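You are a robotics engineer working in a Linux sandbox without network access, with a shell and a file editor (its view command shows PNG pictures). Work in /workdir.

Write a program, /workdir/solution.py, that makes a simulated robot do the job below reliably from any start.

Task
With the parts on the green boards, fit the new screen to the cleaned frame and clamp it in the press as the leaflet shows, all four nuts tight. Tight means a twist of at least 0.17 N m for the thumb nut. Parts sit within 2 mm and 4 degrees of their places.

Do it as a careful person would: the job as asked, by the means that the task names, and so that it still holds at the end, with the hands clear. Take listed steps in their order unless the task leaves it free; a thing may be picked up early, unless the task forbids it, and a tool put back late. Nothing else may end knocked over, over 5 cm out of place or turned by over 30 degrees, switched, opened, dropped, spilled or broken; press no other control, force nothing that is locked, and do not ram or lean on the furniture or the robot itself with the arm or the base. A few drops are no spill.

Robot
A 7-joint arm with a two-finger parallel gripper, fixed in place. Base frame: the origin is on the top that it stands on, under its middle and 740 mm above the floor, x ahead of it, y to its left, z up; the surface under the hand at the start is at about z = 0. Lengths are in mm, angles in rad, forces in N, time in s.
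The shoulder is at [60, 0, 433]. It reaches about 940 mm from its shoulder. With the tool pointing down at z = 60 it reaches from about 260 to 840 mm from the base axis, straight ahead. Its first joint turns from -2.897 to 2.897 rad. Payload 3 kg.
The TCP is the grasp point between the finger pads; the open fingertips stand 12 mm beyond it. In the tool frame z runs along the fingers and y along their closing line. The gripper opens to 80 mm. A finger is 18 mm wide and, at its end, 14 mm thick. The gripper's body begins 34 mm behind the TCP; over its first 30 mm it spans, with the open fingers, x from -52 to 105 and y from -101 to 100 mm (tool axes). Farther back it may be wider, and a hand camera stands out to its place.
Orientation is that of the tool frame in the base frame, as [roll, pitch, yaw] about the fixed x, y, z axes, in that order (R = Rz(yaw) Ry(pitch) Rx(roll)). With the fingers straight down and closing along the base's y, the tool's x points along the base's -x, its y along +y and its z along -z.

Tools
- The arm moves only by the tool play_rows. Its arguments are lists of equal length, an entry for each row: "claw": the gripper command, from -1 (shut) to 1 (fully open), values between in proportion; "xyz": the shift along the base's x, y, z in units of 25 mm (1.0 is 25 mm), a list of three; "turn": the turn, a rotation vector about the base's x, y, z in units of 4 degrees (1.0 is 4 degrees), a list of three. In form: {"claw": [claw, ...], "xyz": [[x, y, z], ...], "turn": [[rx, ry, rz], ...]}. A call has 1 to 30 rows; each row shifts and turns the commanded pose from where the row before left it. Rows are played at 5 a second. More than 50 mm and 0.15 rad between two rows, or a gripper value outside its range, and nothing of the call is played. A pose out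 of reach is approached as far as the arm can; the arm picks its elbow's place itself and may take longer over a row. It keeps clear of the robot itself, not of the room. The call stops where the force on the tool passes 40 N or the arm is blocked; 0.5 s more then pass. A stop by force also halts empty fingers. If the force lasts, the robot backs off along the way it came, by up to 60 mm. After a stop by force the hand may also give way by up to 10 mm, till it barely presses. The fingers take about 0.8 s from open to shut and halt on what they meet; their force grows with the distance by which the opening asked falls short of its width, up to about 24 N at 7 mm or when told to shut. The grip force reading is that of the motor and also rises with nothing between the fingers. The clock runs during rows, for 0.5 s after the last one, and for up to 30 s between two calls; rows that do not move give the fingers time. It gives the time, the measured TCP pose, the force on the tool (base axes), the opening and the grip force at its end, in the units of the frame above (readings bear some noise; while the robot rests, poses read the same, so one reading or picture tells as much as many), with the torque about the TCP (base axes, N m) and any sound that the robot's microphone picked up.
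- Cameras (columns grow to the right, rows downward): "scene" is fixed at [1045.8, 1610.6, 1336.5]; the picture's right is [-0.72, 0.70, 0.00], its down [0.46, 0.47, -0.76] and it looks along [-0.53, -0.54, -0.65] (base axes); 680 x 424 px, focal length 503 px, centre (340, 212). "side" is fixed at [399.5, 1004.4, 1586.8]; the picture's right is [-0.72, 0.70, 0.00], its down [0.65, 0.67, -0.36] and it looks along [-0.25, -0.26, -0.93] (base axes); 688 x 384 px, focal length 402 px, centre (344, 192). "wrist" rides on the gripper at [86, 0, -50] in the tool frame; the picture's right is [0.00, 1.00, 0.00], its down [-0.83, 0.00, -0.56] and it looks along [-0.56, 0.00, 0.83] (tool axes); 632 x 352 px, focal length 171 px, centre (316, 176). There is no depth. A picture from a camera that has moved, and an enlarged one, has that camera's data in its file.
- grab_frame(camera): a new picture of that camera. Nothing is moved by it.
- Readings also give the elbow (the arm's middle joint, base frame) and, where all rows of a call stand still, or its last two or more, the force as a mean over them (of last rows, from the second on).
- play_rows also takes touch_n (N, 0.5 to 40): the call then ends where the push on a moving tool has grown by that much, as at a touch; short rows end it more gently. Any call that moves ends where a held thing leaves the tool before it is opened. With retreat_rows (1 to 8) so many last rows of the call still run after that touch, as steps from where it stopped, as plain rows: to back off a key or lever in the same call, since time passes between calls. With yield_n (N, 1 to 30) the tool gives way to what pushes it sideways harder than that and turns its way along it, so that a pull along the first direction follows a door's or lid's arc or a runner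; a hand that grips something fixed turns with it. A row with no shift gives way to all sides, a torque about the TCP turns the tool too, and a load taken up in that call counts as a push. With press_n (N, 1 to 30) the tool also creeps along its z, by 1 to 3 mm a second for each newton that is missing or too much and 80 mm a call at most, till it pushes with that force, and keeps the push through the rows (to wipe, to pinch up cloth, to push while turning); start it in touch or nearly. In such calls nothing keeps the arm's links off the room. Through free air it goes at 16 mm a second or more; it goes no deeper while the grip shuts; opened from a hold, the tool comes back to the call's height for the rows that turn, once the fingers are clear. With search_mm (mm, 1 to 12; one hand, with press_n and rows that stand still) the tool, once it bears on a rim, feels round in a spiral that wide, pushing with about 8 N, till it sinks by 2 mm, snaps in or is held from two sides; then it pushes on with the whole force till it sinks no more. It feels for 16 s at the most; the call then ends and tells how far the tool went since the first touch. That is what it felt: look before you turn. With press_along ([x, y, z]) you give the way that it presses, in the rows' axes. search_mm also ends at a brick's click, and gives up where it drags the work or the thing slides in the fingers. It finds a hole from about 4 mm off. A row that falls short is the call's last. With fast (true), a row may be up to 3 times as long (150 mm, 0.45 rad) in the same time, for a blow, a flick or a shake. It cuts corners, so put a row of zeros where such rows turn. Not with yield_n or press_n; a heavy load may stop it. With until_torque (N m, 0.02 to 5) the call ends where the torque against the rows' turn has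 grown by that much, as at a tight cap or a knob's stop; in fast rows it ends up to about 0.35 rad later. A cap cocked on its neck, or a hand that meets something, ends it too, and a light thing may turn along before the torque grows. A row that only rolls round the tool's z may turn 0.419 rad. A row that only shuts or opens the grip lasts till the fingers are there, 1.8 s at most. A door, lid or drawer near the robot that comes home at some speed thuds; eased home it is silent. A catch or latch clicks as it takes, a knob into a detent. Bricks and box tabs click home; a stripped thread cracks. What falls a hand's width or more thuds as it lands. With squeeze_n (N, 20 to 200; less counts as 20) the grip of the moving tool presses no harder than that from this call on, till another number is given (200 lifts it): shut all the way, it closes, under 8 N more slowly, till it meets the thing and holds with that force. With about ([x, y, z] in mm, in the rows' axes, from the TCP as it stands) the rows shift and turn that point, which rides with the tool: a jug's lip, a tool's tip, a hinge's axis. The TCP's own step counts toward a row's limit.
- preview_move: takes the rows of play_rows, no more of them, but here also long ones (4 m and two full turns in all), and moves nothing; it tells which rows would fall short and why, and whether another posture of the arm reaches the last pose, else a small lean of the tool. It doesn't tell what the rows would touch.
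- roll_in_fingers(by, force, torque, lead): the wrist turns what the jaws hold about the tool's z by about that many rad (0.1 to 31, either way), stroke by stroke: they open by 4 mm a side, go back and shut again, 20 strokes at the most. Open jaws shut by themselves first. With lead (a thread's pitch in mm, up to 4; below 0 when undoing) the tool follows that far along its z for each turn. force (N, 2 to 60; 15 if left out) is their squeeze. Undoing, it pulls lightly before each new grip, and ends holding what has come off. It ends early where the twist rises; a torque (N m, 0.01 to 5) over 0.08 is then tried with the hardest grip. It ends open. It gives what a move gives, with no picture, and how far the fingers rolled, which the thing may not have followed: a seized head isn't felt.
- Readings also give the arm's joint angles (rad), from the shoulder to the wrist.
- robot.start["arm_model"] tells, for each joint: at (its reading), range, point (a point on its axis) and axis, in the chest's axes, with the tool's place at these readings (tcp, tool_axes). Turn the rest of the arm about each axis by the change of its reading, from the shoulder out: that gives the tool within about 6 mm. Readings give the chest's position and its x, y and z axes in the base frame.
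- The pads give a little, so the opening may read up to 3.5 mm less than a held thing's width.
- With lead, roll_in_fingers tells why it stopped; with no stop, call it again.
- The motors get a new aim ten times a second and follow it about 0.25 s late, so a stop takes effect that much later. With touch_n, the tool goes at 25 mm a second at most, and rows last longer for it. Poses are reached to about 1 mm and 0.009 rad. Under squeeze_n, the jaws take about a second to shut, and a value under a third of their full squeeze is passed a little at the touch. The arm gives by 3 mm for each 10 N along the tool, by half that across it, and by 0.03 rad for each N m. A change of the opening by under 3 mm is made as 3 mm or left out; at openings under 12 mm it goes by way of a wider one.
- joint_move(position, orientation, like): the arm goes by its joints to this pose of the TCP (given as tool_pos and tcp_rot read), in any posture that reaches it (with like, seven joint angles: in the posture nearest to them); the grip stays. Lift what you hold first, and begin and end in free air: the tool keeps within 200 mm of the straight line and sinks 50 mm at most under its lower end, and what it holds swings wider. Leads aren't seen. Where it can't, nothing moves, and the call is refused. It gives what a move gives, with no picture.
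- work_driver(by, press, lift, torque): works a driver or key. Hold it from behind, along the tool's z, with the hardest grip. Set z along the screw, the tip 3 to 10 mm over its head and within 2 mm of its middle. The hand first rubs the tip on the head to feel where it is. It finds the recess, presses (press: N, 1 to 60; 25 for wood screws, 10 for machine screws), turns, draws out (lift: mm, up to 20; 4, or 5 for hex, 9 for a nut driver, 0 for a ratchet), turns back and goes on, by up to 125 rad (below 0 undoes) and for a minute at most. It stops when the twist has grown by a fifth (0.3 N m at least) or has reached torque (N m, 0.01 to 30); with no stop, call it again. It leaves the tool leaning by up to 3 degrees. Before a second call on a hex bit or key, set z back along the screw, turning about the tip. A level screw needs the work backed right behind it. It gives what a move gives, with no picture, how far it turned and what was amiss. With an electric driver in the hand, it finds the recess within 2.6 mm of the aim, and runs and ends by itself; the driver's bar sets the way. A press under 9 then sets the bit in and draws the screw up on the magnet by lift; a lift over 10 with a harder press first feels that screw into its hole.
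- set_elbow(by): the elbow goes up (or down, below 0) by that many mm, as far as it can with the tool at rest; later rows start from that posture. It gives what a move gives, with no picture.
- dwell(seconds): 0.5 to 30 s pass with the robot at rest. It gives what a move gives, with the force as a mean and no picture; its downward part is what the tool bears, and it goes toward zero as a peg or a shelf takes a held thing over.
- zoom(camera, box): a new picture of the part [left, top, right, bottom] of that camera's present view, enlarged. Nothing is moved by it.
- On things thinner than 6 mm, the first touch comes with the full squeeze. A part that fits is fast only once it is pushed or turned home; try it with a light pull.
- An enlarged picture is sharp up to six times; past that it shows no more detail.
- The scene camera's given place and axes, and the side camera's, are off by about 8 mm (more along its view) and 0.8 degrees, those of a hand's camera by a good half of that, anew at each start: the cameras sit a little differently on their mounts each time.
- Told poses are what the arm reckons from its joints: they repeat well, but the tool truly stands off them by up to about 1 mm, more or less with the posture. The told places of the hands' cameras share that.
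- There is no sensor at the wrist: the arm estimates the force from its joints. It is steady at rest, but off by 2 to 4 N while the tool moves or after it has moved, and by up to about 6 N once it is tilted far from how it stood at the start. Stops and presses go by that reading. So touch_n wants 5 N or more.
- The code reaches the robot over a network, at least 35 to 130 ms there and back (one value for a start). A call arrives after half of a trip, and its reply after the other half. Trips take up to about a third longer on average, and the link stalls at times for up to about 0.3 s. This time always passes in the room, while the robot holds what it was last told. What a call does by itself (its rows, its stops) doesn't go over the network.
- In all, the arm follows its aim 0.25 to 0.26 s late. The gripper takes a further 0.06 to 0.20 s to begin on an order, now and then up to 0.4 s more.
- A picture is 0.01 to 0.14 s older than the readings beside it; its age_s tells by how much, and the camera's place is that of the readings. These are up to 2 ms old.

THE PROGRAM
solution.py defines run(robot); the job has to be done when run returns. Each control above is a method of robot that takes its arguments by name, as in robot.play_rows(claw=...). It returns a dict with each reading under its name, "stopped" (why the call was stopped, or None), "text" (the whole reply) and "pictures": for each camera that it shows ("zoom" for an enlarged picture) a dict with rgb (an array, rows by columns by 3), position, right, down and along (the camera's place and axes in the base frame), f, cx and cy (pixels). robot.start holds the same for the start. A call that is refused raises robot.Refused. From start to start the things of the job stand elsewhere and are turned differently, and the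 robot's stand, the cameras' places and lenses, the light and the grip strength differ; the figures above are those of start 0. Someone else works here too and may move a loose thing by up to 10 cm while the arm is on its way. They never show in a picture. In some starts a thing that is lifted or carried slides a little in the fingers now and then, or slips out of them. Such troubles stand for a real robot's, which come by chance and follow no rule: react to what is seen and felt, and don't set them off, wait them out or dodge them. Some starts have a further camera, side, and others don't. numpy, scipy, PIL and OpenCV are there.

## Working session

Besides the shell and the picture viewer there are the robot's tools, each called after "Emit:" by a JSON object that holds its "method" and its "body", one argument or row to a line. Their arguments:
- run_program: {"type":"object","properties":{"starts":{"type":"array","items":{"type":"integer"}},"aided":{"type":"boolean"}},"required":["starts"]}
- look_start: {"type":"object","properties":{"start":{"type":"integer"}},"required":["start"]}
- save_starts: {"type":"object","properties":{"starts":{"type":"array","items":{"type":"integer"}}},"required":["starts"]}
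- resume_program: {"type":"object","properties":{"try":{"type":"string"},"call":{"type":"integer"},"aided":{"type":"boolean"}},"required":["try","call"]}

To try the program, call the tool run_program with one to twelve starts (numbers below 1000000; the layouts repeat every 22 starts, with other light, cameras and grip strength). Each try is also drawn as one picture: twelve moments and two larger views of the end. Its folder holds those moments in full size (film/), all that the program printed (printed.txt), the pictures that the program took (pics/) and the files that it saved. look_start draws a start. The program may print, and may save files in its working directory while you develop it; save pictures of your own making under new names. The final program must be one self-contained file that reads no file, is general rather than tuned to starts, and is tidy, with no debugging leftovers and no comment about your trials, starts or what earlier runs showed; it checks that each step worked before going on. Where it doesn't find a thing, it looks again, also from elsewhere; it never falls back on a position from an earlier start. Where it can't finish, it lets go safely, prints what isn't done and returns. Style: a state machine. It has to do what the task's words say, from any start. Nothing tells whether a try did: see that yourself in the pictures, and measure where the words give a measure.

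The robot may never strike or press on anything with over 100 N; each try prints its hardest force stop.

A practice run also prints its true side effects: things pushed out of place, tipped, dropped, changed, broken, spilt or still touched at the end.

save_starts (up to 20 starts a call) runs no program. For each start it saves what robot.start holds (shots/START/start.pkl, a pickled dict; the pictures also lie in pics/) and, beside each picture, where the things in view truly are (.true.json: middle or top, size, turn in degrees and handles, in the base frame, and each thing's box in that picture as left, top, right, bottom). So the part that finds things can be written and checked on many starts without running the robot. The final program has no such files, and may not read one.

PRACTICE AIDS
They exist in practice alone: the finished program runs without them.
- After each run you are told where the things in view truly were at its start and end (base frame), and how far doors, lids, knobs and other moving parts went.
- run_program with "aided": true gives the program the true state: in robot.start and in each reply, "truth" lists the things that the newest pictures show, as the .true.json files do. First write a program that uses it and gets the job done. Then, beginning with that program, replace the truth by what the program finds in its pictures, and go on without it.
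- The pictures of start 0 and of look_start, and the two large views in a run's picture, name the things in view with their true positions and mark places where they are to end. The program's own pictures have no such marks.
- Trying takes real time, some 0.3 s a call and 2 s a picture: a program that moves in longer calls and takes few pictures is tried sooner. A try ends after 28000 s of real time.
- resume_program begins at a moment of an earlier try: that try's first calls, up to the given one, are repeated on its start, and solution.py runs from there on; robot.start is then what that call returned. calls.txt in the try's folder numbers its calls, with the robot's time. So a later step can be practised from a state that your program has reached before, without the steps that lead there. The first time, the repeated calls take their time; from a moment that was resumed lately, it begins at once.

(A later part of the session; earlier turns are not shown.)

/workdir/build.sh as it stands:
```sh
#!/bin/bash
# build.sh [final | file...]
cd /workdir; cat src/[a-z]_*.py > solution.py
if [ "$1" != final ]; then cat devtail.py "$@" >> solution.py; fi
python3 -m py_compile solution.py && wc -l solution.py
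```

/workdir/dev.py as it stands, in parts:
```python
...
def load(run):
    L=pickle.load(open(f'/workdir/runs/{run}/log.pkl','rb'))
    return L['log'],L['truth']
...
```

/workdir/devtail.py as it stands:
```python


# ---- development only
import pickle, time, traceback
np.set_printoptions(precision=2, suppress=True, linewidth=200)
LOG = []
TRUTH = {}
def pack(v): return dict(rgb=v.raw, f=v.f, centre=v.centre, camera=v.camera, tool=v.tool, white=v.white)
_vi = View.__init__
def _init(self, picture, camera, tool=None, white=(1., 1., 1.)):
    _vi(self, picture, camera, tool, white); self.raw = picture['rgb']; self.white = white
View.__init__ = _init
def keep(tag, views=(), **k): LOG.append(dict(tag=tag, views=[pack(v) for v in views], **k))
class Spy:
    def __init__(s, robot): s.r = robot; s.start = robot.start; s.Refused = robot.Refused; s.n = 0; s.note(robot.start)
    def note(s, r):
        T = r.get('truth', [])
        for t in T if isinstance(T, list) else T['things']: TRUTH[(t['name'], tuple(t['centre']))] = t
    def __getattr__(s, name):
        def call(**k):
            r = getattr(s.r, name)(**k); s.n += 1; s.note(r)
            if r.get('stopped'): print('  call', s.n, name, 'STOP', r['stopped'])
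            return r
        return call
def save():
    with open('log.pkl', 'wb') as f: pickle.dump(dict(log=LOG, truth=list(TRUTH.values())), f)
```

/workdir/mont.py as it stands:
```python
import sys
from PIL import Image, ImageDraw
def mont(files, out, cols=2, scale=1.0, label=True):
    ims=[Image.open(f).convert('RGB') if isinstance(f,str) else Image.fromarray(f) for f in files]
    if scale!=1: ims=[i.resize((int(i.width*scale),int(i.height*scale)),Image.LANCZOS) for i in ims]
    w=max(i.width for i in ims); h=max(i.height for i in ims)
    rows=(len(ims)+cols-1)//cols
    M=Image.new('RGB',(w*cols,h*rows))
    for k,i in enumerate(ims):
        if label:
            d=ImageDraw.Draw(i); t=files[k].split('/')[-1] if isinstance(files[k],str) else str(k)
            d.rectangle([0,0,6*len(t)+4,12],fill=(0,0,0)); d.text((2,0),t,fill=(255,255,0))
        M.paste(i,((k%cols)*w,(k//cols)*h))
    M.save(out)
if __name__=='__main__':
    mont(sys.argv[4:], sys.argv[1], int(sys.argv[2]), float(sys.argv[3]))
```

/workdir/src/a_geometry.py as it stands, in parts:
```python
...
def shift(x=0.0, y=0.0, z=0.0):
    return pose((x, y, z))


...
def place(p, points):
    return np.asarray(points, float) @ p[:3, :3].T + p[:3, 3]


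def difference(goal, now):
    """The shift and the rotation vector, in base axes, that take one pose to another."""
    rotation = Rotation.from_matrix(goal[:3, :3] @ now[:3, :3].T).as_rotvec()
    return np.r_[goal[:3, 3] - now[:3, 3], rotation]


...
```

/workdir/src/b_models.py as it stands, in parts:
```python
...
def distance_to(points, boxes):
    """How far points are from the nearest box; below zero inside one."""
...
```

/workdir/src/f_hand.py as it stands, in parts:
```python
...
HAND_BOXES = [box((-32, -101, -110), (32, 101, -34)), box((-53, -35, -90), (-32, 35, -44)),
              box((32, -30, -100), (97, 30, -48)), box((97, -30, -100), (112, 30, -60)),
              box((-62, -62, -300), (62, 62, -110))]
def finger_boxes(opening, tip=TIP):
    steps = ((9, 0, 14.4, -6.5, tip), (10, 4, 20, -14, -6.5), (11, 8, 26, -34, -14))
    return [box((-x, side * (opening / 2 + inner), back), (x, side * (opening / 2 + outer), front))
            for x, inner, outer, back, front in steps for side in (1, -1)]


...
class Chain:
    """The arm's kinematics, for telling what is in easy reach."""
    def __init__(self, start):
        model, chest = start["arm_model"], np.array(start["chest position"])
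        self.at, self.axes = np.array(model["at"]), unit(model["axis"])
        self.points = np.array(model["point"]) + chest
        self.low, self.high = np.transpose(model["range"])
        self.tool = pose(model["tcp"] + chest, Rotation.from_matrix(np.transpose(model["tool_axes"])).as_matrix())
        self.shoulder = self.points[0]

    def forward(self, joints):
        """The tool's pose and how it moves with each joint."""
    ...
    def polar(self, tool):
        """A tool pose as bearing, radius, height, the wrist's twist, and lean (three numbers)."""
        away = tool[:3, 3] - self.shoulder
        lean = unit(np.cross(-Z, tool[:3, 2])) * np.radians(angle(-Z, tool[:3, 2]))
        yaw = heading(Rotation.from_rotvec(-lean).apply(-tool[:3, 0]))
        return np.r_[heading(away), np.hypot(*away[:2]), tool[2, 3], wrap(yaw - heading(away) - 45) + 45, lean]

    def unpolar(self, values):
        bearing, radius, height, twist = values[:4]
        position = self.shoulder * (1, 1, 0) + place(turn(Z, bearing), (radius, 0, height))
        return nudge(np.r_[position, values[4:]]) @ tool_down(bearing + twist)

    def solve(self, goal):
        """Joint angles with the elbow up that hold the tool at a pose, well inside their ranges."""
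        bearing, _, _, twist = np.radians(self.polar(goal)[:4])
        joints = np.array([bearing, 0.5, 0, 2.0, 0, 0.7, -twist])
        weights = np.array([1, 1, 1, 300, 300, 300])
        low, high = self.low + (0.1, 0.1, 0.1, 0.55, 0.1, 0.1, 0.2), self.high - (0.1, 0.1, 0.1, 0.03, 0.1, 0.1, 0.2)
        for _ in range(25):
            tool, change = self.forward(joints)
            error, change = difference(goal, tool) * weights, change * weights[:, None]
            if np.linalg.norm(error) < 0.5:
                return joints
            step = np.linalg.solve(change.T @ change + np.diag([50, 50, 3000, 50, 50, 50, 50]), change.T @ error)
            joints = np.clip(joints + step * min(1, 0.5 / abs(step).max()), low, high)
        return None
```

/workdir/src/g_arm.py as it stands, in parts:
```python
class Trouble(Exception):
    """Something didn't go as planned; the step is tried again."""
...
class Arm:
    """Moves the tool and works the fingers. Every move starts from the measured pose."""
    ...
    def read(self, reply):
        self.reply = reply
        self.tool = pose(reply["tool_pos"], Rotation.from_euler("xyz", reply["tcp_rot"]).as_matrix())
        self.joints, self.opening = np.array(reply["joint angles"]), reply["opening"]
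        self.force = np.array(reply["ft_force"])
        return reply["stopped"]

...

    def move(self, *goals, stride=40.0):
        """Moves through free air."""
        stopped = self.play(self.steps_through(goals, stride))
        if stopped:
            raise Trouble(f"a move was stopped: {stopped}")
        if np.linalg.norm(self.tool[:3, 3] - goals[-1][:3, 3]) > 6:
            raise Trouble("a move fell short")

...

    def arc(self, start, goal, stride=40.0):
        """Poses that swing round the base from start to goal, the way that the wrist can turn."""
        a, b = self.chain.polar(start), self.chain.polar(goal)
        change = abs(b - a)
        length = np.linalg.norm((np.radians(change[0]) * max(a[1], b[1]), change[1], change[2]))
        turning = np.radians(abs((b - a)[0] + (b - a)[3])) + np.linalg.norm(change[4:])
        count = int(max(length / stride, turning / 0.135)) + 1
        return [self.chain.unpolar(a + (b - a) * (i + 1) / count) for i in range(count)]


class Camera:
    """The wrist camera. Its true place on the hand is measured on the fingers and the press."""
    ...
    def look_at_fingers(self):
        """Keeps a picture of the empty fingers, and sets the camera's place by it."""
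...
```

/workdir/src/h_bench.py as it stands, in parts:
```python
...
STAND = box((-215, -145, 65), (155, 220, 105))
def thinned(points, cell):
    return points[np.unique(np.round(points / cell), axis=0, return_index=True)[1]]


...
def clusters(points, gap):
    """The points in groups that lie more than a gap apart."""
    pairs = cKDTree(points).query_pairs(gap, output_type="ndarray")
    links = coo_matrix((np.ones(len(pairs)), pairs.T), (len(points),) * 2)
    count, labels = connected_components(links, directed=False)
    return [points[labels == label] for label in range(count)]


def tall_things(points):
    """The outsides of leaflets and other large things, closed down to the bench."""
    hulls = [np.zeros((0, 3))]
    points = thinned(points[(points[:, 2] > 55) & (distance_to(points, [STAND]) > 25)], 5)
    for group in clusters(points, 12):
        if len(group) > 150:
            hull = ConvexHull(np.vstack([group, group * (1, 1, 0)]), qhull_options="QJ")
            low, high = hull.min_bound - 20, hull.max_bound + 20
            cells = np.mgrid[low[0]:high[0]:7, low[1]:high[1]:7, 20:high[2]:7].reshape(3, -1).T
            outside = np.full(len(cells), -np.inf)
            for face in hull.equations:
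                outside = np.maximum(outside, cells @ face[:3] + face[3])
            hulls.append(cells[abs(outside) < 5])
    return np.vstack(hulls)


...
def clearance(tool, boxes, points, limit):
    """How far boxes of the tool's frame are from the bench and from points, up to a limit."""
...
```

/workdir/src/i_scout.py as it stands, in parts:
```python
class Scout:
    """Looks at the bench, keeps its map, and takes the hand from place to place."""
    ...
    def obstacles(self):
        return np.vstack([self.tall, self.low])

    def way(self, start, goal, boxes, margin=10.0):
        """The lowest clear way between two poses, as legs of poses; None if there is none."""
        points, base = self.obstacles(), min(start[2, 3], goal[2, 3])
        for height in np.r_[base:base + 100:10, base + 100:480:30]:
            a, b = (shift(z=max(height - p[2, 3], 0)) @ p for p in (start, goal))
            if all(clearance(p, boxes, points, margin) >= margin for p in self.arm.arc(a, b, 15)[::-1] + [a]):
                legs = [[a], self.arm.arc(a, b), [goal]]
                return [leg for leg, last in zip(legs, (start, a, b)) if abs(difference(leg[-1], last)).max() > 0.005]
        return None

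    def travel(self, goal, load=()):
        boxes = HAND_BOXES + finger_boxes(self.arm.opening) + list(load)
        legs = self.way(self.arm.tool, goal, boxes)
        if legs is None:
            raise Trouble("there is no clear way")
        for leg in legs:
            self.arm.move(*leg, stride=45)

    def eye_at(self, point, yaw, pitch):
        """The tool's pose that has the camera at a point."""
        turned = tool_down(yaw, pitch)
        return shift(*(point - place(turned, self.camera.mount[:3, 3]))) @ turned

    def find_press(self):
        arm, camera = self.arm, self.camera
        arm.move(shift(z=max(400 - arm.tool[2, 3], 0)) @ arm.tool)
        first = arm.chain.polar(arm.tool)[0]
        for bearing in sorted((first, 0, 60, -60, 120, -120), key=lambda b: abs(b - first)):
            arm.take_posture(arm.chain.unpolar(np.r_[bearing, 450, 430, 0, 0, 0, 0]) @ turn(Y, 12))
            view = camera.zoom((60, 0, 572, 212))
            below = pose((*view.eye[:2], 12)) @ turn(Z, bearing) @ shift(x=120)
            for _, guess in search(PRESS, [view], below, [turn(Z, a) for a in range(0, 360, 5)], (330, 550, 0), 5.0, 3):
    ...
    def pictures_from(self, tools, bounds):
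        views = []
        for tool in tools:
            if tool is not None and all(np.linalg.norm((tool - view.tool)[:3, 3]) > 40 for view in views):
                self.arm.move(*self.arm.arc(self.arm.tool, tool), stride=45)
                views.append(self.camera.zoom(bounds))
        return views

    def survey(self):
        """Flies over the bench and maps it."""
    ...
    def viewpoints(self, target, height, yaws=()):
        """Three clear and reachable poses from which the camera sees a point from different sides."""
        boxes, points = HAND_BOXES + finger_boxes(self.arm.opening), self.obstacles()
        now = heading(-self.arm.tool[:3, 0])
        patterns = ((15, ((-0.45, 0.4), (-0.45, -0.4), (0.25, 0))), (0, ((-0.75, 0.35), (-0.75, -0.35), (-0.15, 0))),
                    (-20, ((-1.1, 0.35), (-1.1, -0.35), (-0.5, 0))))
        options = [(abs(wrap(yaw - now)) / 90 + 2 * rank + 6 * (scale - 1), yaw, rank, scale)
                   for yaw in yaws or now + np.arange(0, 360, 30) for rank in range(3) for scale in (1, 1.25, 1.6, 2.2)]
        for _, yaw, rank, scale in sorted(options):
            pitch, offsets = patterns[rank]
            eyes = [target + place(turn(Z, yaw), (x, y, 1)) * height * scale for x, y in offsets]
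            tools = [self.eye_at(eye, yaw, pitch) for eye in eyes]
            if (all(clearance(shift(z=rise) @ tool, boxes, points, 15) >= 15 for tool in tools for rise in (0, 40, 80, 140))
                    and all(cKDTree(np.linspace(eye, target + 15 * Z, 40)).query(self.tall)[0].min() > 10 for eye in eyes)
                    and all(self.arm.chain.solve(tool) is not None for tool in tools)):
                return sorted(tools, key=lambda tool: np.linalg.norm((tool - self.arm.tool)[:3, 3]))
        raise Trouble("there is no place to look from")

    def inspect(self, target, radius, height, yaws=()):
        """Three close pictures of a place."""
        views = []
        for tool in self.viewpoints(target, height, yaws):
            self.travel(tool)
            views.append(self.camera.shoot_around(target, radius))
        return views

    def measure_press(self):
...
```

```bash
cd /workdir && cat > t11.py <<'E'
exec(open('dev.py').read())
import re,collections
L,T=load('013_start15'); out=L[0]['out']; ch=Chain(dict(arm_model=L[0]['model'],**{'chest position':[0,0,433.1]}))
c=collections.Counter((q is not None,re.sub(r'-?[\d.]+','#',t)[:230]) for G,q,t,cl in out)
for k,n in c.most_common(14): print(n,k)
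for G,q,t,cl in out:
    if q is not None and 'short' in t and cl>5: print(ch.polar(G).round(1)[:6],q,round(cl),t[t.find('short'):][:110].replace('\n',' '))
E
python3 t11.py | head -70
```

```text
148 (True, 'every row is in reach')
26 (False, 'every row is in reach')
14 (False, 'would fall short: row # (row #: the arm is stretched; short by # mm and # rad; no clear posture reaches the last pose from here)')
11 (True, "would fall short: row # (row #: the arm would meet the robot's body; short by # mm and # rad; no clear posture reaches the last pose from here; it does with the tool turned by [#, #, #] rad about the base axes)")
11 (False, "would fall short: row # (row #: the arm would meet the robot's body; short by # mm and # rad; no clear posture reaches the last pose from here)")
8 (False, "would fall short: row # (row #: the arm would meet the robot's body; short by # mm and # rad; no clear posture reaches the last pose from here; it does with the tool turned by [#, #, #] rad about the base axes)")
5 (False, "would fall short: row # (row #: the arm would meet the robot's body; short by # mm and # rad; another posture of the arm reaches the last pose)")
4 (False, 'would fall short: row # (row #: joint # at its end (# is at the shoulder); short by # mm and # rad; no clear posture reaches the last pose from here; it does with the tool turned by [#, #, #] rad about the base axes)')
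4 (True, "would fall short: row # (row #: the arm would meet the robot's body; short by # mm and # rad; no clear posture reaches the last pose from here)")
3 (False, 'would fall short: row # (row #: joint #, # at its end (# is at the shoulder); short by # mm and # rad; no clear posture reaches the last pose from here)')
3 (False, 'would fall short: row # (row #: the arm is stretched; short by # mm and # rad; no clear posture reaches the last pose from here; it does with the tool turned by [#, #, #] rad about the base axes)')
2 (False, 'would fall short: row # (row #: joint #, # at its end (# is at the shoulder); short by # mm and # rad; another posture of the arm reaches the last pose)')
1 (False, 'would fall short: row # (row #: joint #, # at its end (# is at the shoulder); short by # mm and # rad; no clear posture reaches the last pose from here; it does with the tool turned by [#, #, #] rad about the base axes)')
1 (False, 'would fall short: row # (row #: joint # at its end (# is at the shoulder); short by # mm and # rad; no clear posture reaches the last pose from here)')
[ 45.  213.3 100.    7.4   0.3   0.1] [ 0.2   0.39  0.49  2.81  2.51  0.15 -2.77] 7 short: row 1 (row 1: the arm would meet the robot's body; short by 8.0 mm and 0.017 rad; no clear posture reac
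```

```bash
cd /workdir && cat >> t11.py <<'E'
print('---')
for G,q,t,cl in out:
    if q is not None and 'short' in t: print('S',G[:3,3].round(),ch.polar(G).round(1)[:6],q,round(cl))
for G,q,t,cl in out:
    if q is None and 'short' not in t: print('R',G[:3,3].round(),ch.polar(G).round(1)[:6],round(cl))
for G,q,t,cl in out:
    if q is not None and 'short' not in t and cl<25: print('OK',G[:3,3].round(),ch.polar(G).round(1)[:6],q,round(cl))
E
python3 t11.py | sed -n '/---/,$p'; cat runs/012_start4/printed.txt | tail -5
```

```text
---
S [214. -56.  15.] [-20.  163.4  15.    3.1   0.3   0. ] [-0.74  0.78  0.27  2.63  2.39  0.1  -2.63] -25
S [194. -49.  50.] [-20.  142.6  50.   -5.2   0.5   0.3] [-0.34  0.56  0.02  2.88  1.07  0.36 -1.  ] -14
S [197. -50. 100.] [-20.  146.3 100.   78.1   0.7   0.2] [-0.57  0.32  0.01  2.97  0.84  0.58 -2.45] -2
S [221.  43.  50.] [ 15.  166.3  50.  -96.5   0.8   0.1] [-0.22  0.61  0.02  2.84  1.58  0.72 -0.48] -29
S [187. 127.  50.] [ 45.  179.7  50.  -65.9   0.7   0. ] [ 0.24  0.61  0.03  2.91  2.16  0.85 -1.66] -24
S [194. 134.  15.] [ 45.  189.1  15.   -4.7   0.2   0.3] [ 0.71  0.69  0.06  2.7   2.07  0.34 -2.05] -20
S [187. 127.  50.] [ 45.  179.   50.  -14.3   0.3   0.4] [ 0.62  0.54  0.03  2.83  1.83  0.49 -1.77] -10
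S [181. 121.  50.] [ 45.  170.7  50.   11.   -0.1   0.4] [ 0.91  0.55  0.05  2.84  1.55  0.23 -1.6 ] -10
S [153.  93.  15.] [ 45.  131.8  15.   24.8  -0.1   0.3] [ 0.85  0.77  0.12  2.72  2.01  0.13 -2.3 ] -31
S [235. 175.  15.] [ 45.  248.   15.   15.8  -0.    0.1] [ 0.72  0.75  0.02  2.86 -0.05 -0.39 -0.28] -12
S [211. 151. 100.] [ 45.  213.3 100.    7.4   0.3   0.1] [ 0.2   0.39  0.49  2.81  2.51  0.15 -2.77] 7
S [213. 153.  15.] [ 45.  217.   15.   81.5  -0.1   0.1] [ 0.76  0.76  0.01  2.91 -0.01 -0.39 -1.43] -25
S [194. 134. 100.] [ 45.  189.3 100.   79.7  -0.2  -0. ] [ 0.59  0.3  -0.03  2.96 -1.58  0.2  -0.03] -6
S [171. 111.  50.] [ 45.  156.5  50.   69.9  -0.6  -0.5] [ 1.21  0.61 -0.02  2.83 -1.39  0.67  0.68] -31
S [195. 135.  15.] [ 45.  190.5  15.   78.2  -0.2  -0. ] [ 1.18  0.8  -0.11  2.94  0.16 -0.41 -1.2 ] -31
R [302. -88. 100.] [-20.  257.4 100.  -74.3  -0.    0. ] 55
R [273. -78. 160.] [-20.  227.2 160.  -86.4  -0.6   0.4] 60
R [245. -67. 100.] [ -20.   197.2  100.  -103.5   -0.     0. ] 29
R [265. -75.  50.] [-20.  218.1  50.  -84.   -0.4   0.1] 7
R [322. -95.  15.] [-20.  278.9  15.   16.1   0.   -0.1] 0
R [289. -83. 300.] [-20.  244.1 300.   -1.2  -0.   -0. ] 60
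R [280. -80. 160.] [-20.  234.  160.  112.3   0.    0. ] 60
R [323. -96. 300.] [-20.  279.6 300.   75.1  -0.3   0.1] 60
R [277. -79.  15.] [-20.  231.2  15.   92.6   0.   -0. ] 3
R [309. -91. 100.] [-20.  264.7 100.  163.5   0.5  -0. ] 60
R [324. -96. 300.] [-20.  281.  300.  199.5   0.    0. ] 60
R [254. -71.  15.] [-20.  206.2  15.  203.1  -0.2   0. ] -9
R [ 775. -260.  160.] [-20.  760.9 160.  199.5   0.6  -0.1] 60
R [300.  64.  15.] [  15.   248.5   15.  -109.4   -0.     0. ] 3
R [895. 224. 100.] [ 15.  864.1 100.  -92.4   0.1  -0.4] 60
R [301.  65. 160.] [ 15.  249.9 160.   -0.9   0.3   0. ] 60
R [281.  59.  15.] [ 15.  228.5  15.   23.2   0.   -0. ] 3
R [302.  65.  15.] [ 15.  250.   15.   88.4   0.    0. ] 3
R [273.  57.  15.] [ 15.  220.5  15.  105.2   0.7   0. ] -16
R [305.  66.  15.] [ 15.  253.3  15.   76.1   0.    0. ] 3
R [296.  63.  50.] [ 15.  244.6  50.  193.    0.6  -0.2] 12
R [295.  63.  15.] [ 15.  243.6  15.  166.9  -0.    0. ] 3
R [271.  56. 100.] [ 15.  218.3 100.  200.1   0.1  -0.5] 20
R [244. 184.  15.] [ 45.  260.1  15.  110.6   0.3   0. ] -12
R [238. 178. 100.] [ 45.  251.5 100.  102.2   0.    0. ] 30
R [215. 155. 100.] [ 45.  219.8 100.  197.6   0.   -0.2] -1
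OK [ 354. -107.   15.] [-20.  312.6  15.  -87.8   0.2  -0.4] [-0.57  0.68  0.11  2.54  2.48  0.49 -1.1 ] -17
OK [ 349. -105.   15.] [-20.  308.1  15.  -73.4   0.4   0.3] [-0.39  0.68  0.02  2.51  0.64  0.44  0.6 ] -14
OK [ 337. -101.   15.] [-20.  294.5  15.  -68.8   0.1  -0.1] [-0.65  0.79  0.07  2.78 -0.3  -0.46  1.22] -4
OK [ 349. -105.   15.] [-20.  307.6  15.  -85.7  -0.    0.1] [-0.21  0.71 -0.04  2.73  0.16 -0.23  1.44] -2
OK [ 367. -112.   15.] [-20.  326.4  15.   13.6  -0.   -0. ] [-0.35  0.73  0.    2.71 -0.   -0.3  -0.24] 3
OK [ 346. -104.   15.] [-20.  304.7  15.   20.8   0.4  -0.6] [-0.65  0.71  0.05  2.59  2.05  0.75 -2.73] -20
OK [ 369. -112.   50.] [-20.  328.8  50.   18.9  -0.4   0.1] [-0.31  0.56 -0.05  2.57 -1.71  0.35  1.37] 18
OK [ 365. -111.   50.] [-20.  324.8  50.   -1.2   0.6   0.1] [-0.49  0.58  0.02  2.52  0.93  0.61 -1.02] 11
OK [ 358. -108.   15.] [-20.  316.8  15.    4.2   0.6  -0. ] [-0.53  0.71  0.03  2.46  1.09  0.62 -1.33] -28
OK [282. -81.  15.] [-20.  236.4  15.  -16.4  -0.6   0.5] [-0.06  0.73 -0.02  2.58 -1.11  0.69  1.72] -33
OK [ 337. -101.   15.] [-20.  294.4  15.   68.6   0.   -0. ] [-0.35  0.75  0.    2.78 -0.   -0.39 -1.2 ] 3
OK [ 358. -109.   15.] [-20.  317.6  15.   81.1   0.   -0. ] [-0.35  0.73  0.    2.73 -0.   -0.32 -1.42] 3
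OK [ 362. -110.   15.] [-20.  321.7  15.   93.7   0.5   0.3] [-0.43  0.7   0.01  2.44  0.56  0.56 -2.26] -20
OK [313. -92.  15.] [-20.  268.8  15.   88.1  -0.5  -0.3] [-0.05  0.68 -0.09  2.68 -2.46  0.69  1.22] -21
OK [ 798. -269.   15.] [-20.  785.4  15.  115.   -0.5  -0.1] [-0.28  1.39 -0.04  0.97 -0.8   0.64 -1.31] -5
OK [ 345. -104.   15.] [-20.  303.7  15.  191.1   0.    0. ] [-0.35  0.74  0.    2.76 -0.   -0.36 -3.34] 3
OK [205. -53.  15.] [-20.  153.8  15.  190.4  -0.4   0.2] [-0.16  0.71 -0.04  2.76 -1.93  0.47 -1.16] -21
OK [329. -98.  15.] [-20.  286.3  15.  173.3   0.    0. ] [-0.35  0.75  0.    2.8  -0.   -0.41 -3.02] 3
OK [ 782. -263.   50.] [-20.  768.   50.  197.9  -0.2  -0.4] [-0.35  1.18 -0.02  1.38 -0.33  0.16 -3.14] 25
OK [276.  58.  15.] [ 15.  224.   15.  -98.9   0.5  -0.2] [-0.06  0.69  0.05  2.74  2.28  0.7  -0.92] -13
OK [356.  79.  50.] [ 15.  306.6  50.  -73.8  -0.1   0.3] [0.26 0.54 0.   2.67 0.08 0.27 1.21] 21
OK [786. 195.  15.] [ 15.  751.9  15.  -72.3  -0.2  -0.1] [ 0.3   1.31 -0.01  1.05 -0.32  0.74  1.53] 1
OK [303.  65.  15.] [ 15.  251.6  15.   15.2  -0.    0.1] [ 0.24  0.75  0.    2.85 -0.02 -0.39 -0.27] 1
OK [334.  73.  15.] [ 15.  283.5  15.   17.8   0.   -0. ] [ 0.26  0.76  0.    2.81 -0.   -0.42 -0.31] 3
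OK [295.  63.  15.] [ 15.  242.9  15.   16.2   0.2   0.5] [ 0.24  0.67  0.03  2.65  0.85  0.36 -1.15] -19
OK [317.  69.  15.] [ 15.  266.2  15.  -13.7   0.   -0. ] [ 0.26  0.77  0.    2.84 -0.   -0.47  0.24] 3
OK [310.  67.  15.] [ 15.  258.4  15.    3.1   0.4   0.1] [ 0.14  0.67  0.05  2.62  1.92  0.44 -2.09] -19
OK [302.  65.  15.] [ 15.  250.4  15.  -11.6  -0.3   0.6] [ 0.3   0.7  -0.    2.55 -0.2   0.57  0.44] -13
OK [790. 196.  50.] [ 15.  755.7  50.  -13.2   0.6   0.1] [ 0.14  1.32  0.02  0.97  0.72  0.99 -0.34] 9
OK [213.  41.  50.] [ 15.  158.3  50.   68.1  -0.1   0.6] [ 0.26  0.54  0.01  2.87  0.21  0.36 -1.41] 7
OK [353.  78.  15.] [ 15.  303.1  15.   69.2   0.1   0.6] [ 0.21  0.7   0.01  2.46  0.38  0.56 -1.64] -25
OK [371.  83.  15.] [ 15.  322.   15.  106.6   0.    0. ] [ 0.22  0.73  0.01  2.71 -0.05 -0.28 -1.84] 2
OK [318.  69.  15.] [ 15.  267.4  15.   92.   -0.3  -0.5] [ 0.55  0.69 -0.06  2.68 -2.36  0.7   1.05] -19
OK [348.  77.  15.] [ 15.  298.2  15.  100.1   0.    0. ] [ 0.26  0.74  0.    2.77 -0.   -0.38 -1.75] 3
OK [226.  44.  15.] [ 15.  171.3  15.  106.2  -0.6   0.5] [ 0.38  0.72 -0.01  2.69 -0.62  0.53 -1.08] -33
OK [355.  79.  15.] [ 15.  305.5  15.   66.6  -0.2  -0.5] [ 0.5   0.68 -0.1   2.58 -2.48  0.55  1.5 ] -22
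OK [378.  85.  15.] [ 15.  329.3  15.  156.4   0.    0. ] [ 0.26  0.73  0.    2.7  -0.   -0.29 -2.73] 3
OK [258.  53.  50.] [ 15.  204.6  50.  188.1  -0.5   0.5] [ 0.36  0.56 -0.01  2.72 -0.49  0.57 -2.68] 22
OK [257.  53.  15.] [ 15.  203.8  15.  162.   -0.2   0.6] [ 0.26  0.68 -0.    2.7  -0.01  0.39 -2.81] -10
OK [300.  64.  50.] [ 15.  248.4  50.  193.6  -0.7   0.2] [ 0.47  0.58 -0.02  2.64 -0.95  0.66 -2.21] 11
OK [354.  79.  15.] [ 15.  304.6  15.  180.4  -0.2   0.1] [ 0.66  0.73 -0.34  2.69 -0.49 -0.12 -2.55] -8
OK [274. 214.  15.] [ 45.  302.2  15.  -86.2  -0.   -0. ] [ 0.79  0.74  0.    2.76 -0.   -0.37  1.5 ] 3
OK [262. 202.  15.] [  45.   285.    15.  -105.6   -0.    -0. ] [ 0.79  0.75  0.    2.8  -0.   -0.42  1.84] 3
OK [278. 218.  15.] [  45.   309.    15.  -112.6    0.2    0.1] [ 0.5   0.75  0.29  2.41  2.22  0.04 -0.32] -1
OK [270. 210.  15.] [ 45.  297.7  15.  -67.1  -0.1  -0.1] [ 1.01  0.74 -0.06  2.75  0.26 -0.3   1.11] -2
OK [217. 157.  15.] [ 45.  221.8  15.  -68.8  -0.7   0.3] [ 0.86  0.7  -0.01  2.6  -0.39  0.56  1.68] -30
OK [584. 524.  50.] [ 45.  741.   50.  -72.7   0.5   0.3] [0.68 1.18 0.03 1.24 0.87 0.76 0.51] 18
OK [281. 221.  15.] [ 45.  312.9  15.   20.4   0.    0.1] [ 0.66  0.71  0.04  2.72 -0.16 -0.22 -0.3 ] -2
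OK [255. 195.  15.] [ 45.  276.   15.  -24.6   0.   -0. ] [ 0.79  0.76  0.    2.82 -0.   -0.44  0.43] -7
OK [234. 174.  50.] [ 45.  245.7  50.   -0.5   0.4   0.3] [ 0.61  0.54  0.03  2.73  1.79  0.54 -1.96] 4
OK [283. 223.  15.] [ 45.  315.6  15.    7.8   0.2   0.2] [ 0.75  0.69  0.08  2.49  1.92  0.26 -2.03] -13
OK [241. 181.  50.] [ 45.  255.4  50.   80.6   0.    0. ] [ 0.79  0.63  0.    2.94 -0.   -0.43 -1.41] -10
OK [271. 211.  15.] [ 45.  298.2  15.   89.6   0.    0. ] [ 0.79  0.74  0.    2.77 -0.   -0.38 -1.56] 3
OK [270. 210.  50.] [ 45.  296.7  50.   86.7  -0.1   0.4] [ 0.77  0.54  0.01  2.63  0.46  0.4  -1.98] 17
OK [290. 230.  15.] [ 45.  324.9  15.  107.1   0.    0. ] [ 0.79  0.73  0.    2.71 -0.   -0.3  -1.87] 3
OK [211. 151. 100.] [ 45.  213.5 100.  161.1  -0.2  -0.1] [ 0.64  0.31 -0.04  2.9  -1.76  0.21 -1.23] 10
OK [278. 218.  15.] [ 45.  308.6  15.  175.4   0.1   0. ] [ 0.64  0.78  0.04  2.76 -0.15 -0.46 -3.05] -2
OK [272. 212.  15.] [ 45.  299.5  15.  171.5  -0.    0. ] [ 0.78  0.74  0.    2.77 -0.   -0.37 -2.99] 3
OK [593. 533.  50.] [ 45.  753.5  50.  196.   -0.   -0.3] [ 0.82  1.17 -0.02  1.28 -0.46  0.53 -3.02] 22
[-0.1  -0.37 -0.09 -0.21  1.16 -3.07] [ 0.06  0.03  0.24  0.8  -2.29 -0.1 ] [ 0.31 -1.08 -0.04  0.    0.    0.43] 12.355867156755854
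stop sleeve [320.0, 82.0, 13.0] a move fell short
thumb nut [254.0, 192.0, 8.0] a move fell short
earpiece [258.0, 57.0, 15.0] a move fell short
stop sleeve [231.0, 93.0, 8.0] a move fell short
```

```bash
cd /workdir && python3 - <<'E'
import re
def sub(f,a,b):
    s=open(f).read(); assert a in s,(f,a); open(f,'w').write(s.replace(a,b))
s=open('src/f_hand.py').read(); i=s.index('    def solve(')
open('src/f_hand.py','w').write(s[:i]+'''    def solve(self, goal):
        """Joint angles with the elbow up that hold the tool at a pose; None if it is out of reach."""
        values = self.polar(goal)
        joints = np.array([np.radians(values[0]), 0.5, 0, 2.0, 0, 0.7, -np.radians(values[3])])
        across = place(turn(Z, values[0]), Y)
        in_plane = self.unpolar(np.r_[values[:4], across * (across @ values[4:])])
        weights = np.array([1, 1, 1, 300, 300, 300])
        low, high = self.low + (0.1, 0.1, 0.1, 0.55, 0.1, 0.02, 0.15), self.high - (0.1, 0.1, 0.1, 0.02, 0.1, 0.1, 0.15)
        for target, rounds in ((in_plane, 8), (goal, 30)):
            for _ in range(rounds):
                tool, change = self.forward(joints)
                error, change = difference(target, tool) * weights, change * weights[:, None]
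                if np.linalg.norm(error) < 0.5:
                    break
                held = ((joints <= low) | (joints >= high)) * 1e4
                step = np.linalg.solve(change.T @ change + np.diag(50 + held), change.T @ error)
                joints = np.clip(joints + step * min(1, 0.4 / abs(step).max()), low, high)
        return joints if np.linalg.norm(error) < 0.5 else None
''')
sub('src/g_arm.py','''    def arc(self, start, goal, stride=40.0):''','''    def raise_elbow(self):
        if abs(self.joints[2]) > 0.3:
            self.read(self.robot.set_elbow(by=200))

    def can_follow(self, stations):
        """Asks the robot whether it could go through the stations, from where it is."""
        poses = [self.tool]
        for station in stations:
            poses += self.arc(poses[-1], station, 250, 0.9)
        poses = [poses[int(round(i))] for i in np.linspace(0, len(poses) - 1, min(len(poses), 31))]
        rows = np.array([difference(b, a) for a, b in zip(poses, poses[1:])])
        try:
            reply = self.robot.preview_move(claw=[self.claw] * len(rows), xyz=(rows[:, :3] / 25).tolist(),
                                            turn=(np.degrees(rows[:, 3:]) / 4).tolist())
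        except self.robot.Refused:
            return False
        return "fall short" not in reply["text"]

    def arc(self, start, goal, stride=44.0, turning_stride=0.135):''')
sub('src/g_arm.py','turning / 0.135','turning / turning_stride')
sub('src/g_arm.py','*goals, stride=40.0','*goals, stride=48.0')
s=open('src/i_scout.py').read(); i=s.index('    def way('); j=s.index('    def eye_at')
s=s[:i]+'''    def way(self, start, goal, boxes, margin=10.0):
        """The stations of the lowest clear way between two poses; None if there is none."""
        points, base = self.obstacles(), min(start[2, 3], goal[2, 3])
        for height in np.r_[base:base + 100:10, base + 100:480:30]:
            a, b = (shift(z=max(height - p[2, 3], 0)) @ p for p in (start, goal))
            if all(clearance(p, boxes, points, margin) >= margin for p in self.arm.arc(a, b, 15)[::-1] + [a]):
                pairs = zip((a, b, goal), (start, a, b))
                return [p for p, last in pairs if abs(difference(p, last)).max() > 0.005]
        return None

    def route(self, start, goals, boxes):
        """Like way, through several goals."""
        stations = []
        for before, goal in zip([start] + goals, goals):
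            way = self.way(before, goal, boxes)
            if way is None:
                return None
            stations += way
        return stations

    def hand(self, load=()):
        return HAND_BOXES + finger_boxes(self.arm.opening) + list(load)

    def travel(self, goal, load=()):
        stations = self.way(self.arm.tool, goal, self.hand(load))
        if stations is None:
            raise Trouble("there is no clear way")
        for station in stations:
            self.arm.move(*self.arm.arc(self.arm.tool, station))

'''+s[j:]
s=s.replace("self.arm.move(*self.arm.arc(self.arm.tool, tool), stride=45)","self.arm.move(*self.arm.arc(self.arm.tool, tool))")
s=s.replace('''        boxes, points = HAND_BOXES + finger_boxes(self.arm.opening), self.obstacles()
''','''        boxes, points = self.hand(), self.obstacles()
        self.arm.raise_elbow()
''')
s=s.replace('''                return sorted(tools, key=lambda tool: np.linalg.norm((tool - self.arm.tool)[:3, 3]))
''','''                tools.sort(key=lambda tool: np.linalg.norm((tool - self.arm.tool)[:3, 3]))
                stations = self.route(self.arm.tool, tools, boxes)
                if stations and self.arm.can_follow(stations):
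                    return tools
''')
open('src/i_scout.py','w').write(s)
sub('src/h_bench.py','''    points = thinned(points[(points[:, 2] > 55) & (distance_to(points, [STAND]) > 25)], 5)
    for group in clusters(points, 12):
        if len(group) > 150:''','''    points = thinned(points[(points[:, 2] > 28) & (distance_to(points, [STAND]) > 25)], 5)
    for group in clusters(points, 12):
        if (group[:, 2] > 80).sum() > 100:''')
sub('devtail.py','''            if r.get('stopped')''','''            CALLS.append((s.n, name, {a: b for a, b in k.items() if a not in ('xyz', 'turn', 'claw')}, len(k.get('claw', ())), r.get('text')))
            if r.get('stopped')''')
sub('devtail.py','TRUTH = {}','TRUTH = {}\nCALLS = []')
sub('devtail.py','log=LOG,','log=LOG, calls=CALLS,')
E
cat > exp.py <<'E'
def run(robot):
    robot=Spy(robot); arm=Arm(robot); cam=Camera(arm); sc=Scout(arm,cam)
    try:
        cam.look_at_fingers(); m0=cam.mount; sc.find_press(); p0=sc.press; sc.survey(); m1=cam.mount; p1=sc.press
        keep('survey',sc.survey_views,low=sc.low,tall=sc.tall,press=sc.press)
        V=sc.measure_press(); S=np.array([1,1,1,1e3,1e3,1e3])
        keep('press',V,press=sc.press,mount=cam.mount); keep('fingers',[f[0] for f in cam.finger_views])
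        print(difference(m1,cam.mount)*S,sc.press[2,3]); done=set()
        for _ in range(2):
          for key,t in list(TRUTH.items()):
            n=t['name']
            if key in done or not any(k in n for k in ('cleaned phone frame','selfie','earpiece','replacement screen','pressure pad','press plate','end stop','stop sleeve','thumb nut','fingerprint')): continue
            big=max(t['size'])>100; done.add(key)
            try: keep(n,sc.inspect(np.array(t['centre']),95 if big else 45,190 if big else 160),truth=t)
            except Trouble as e: print(n,t['centre'],e,robot.n)
    except Exception: traceback.print_exc()
    save()
E
./build.sh exp.py
```

```text
989 solution.py
```

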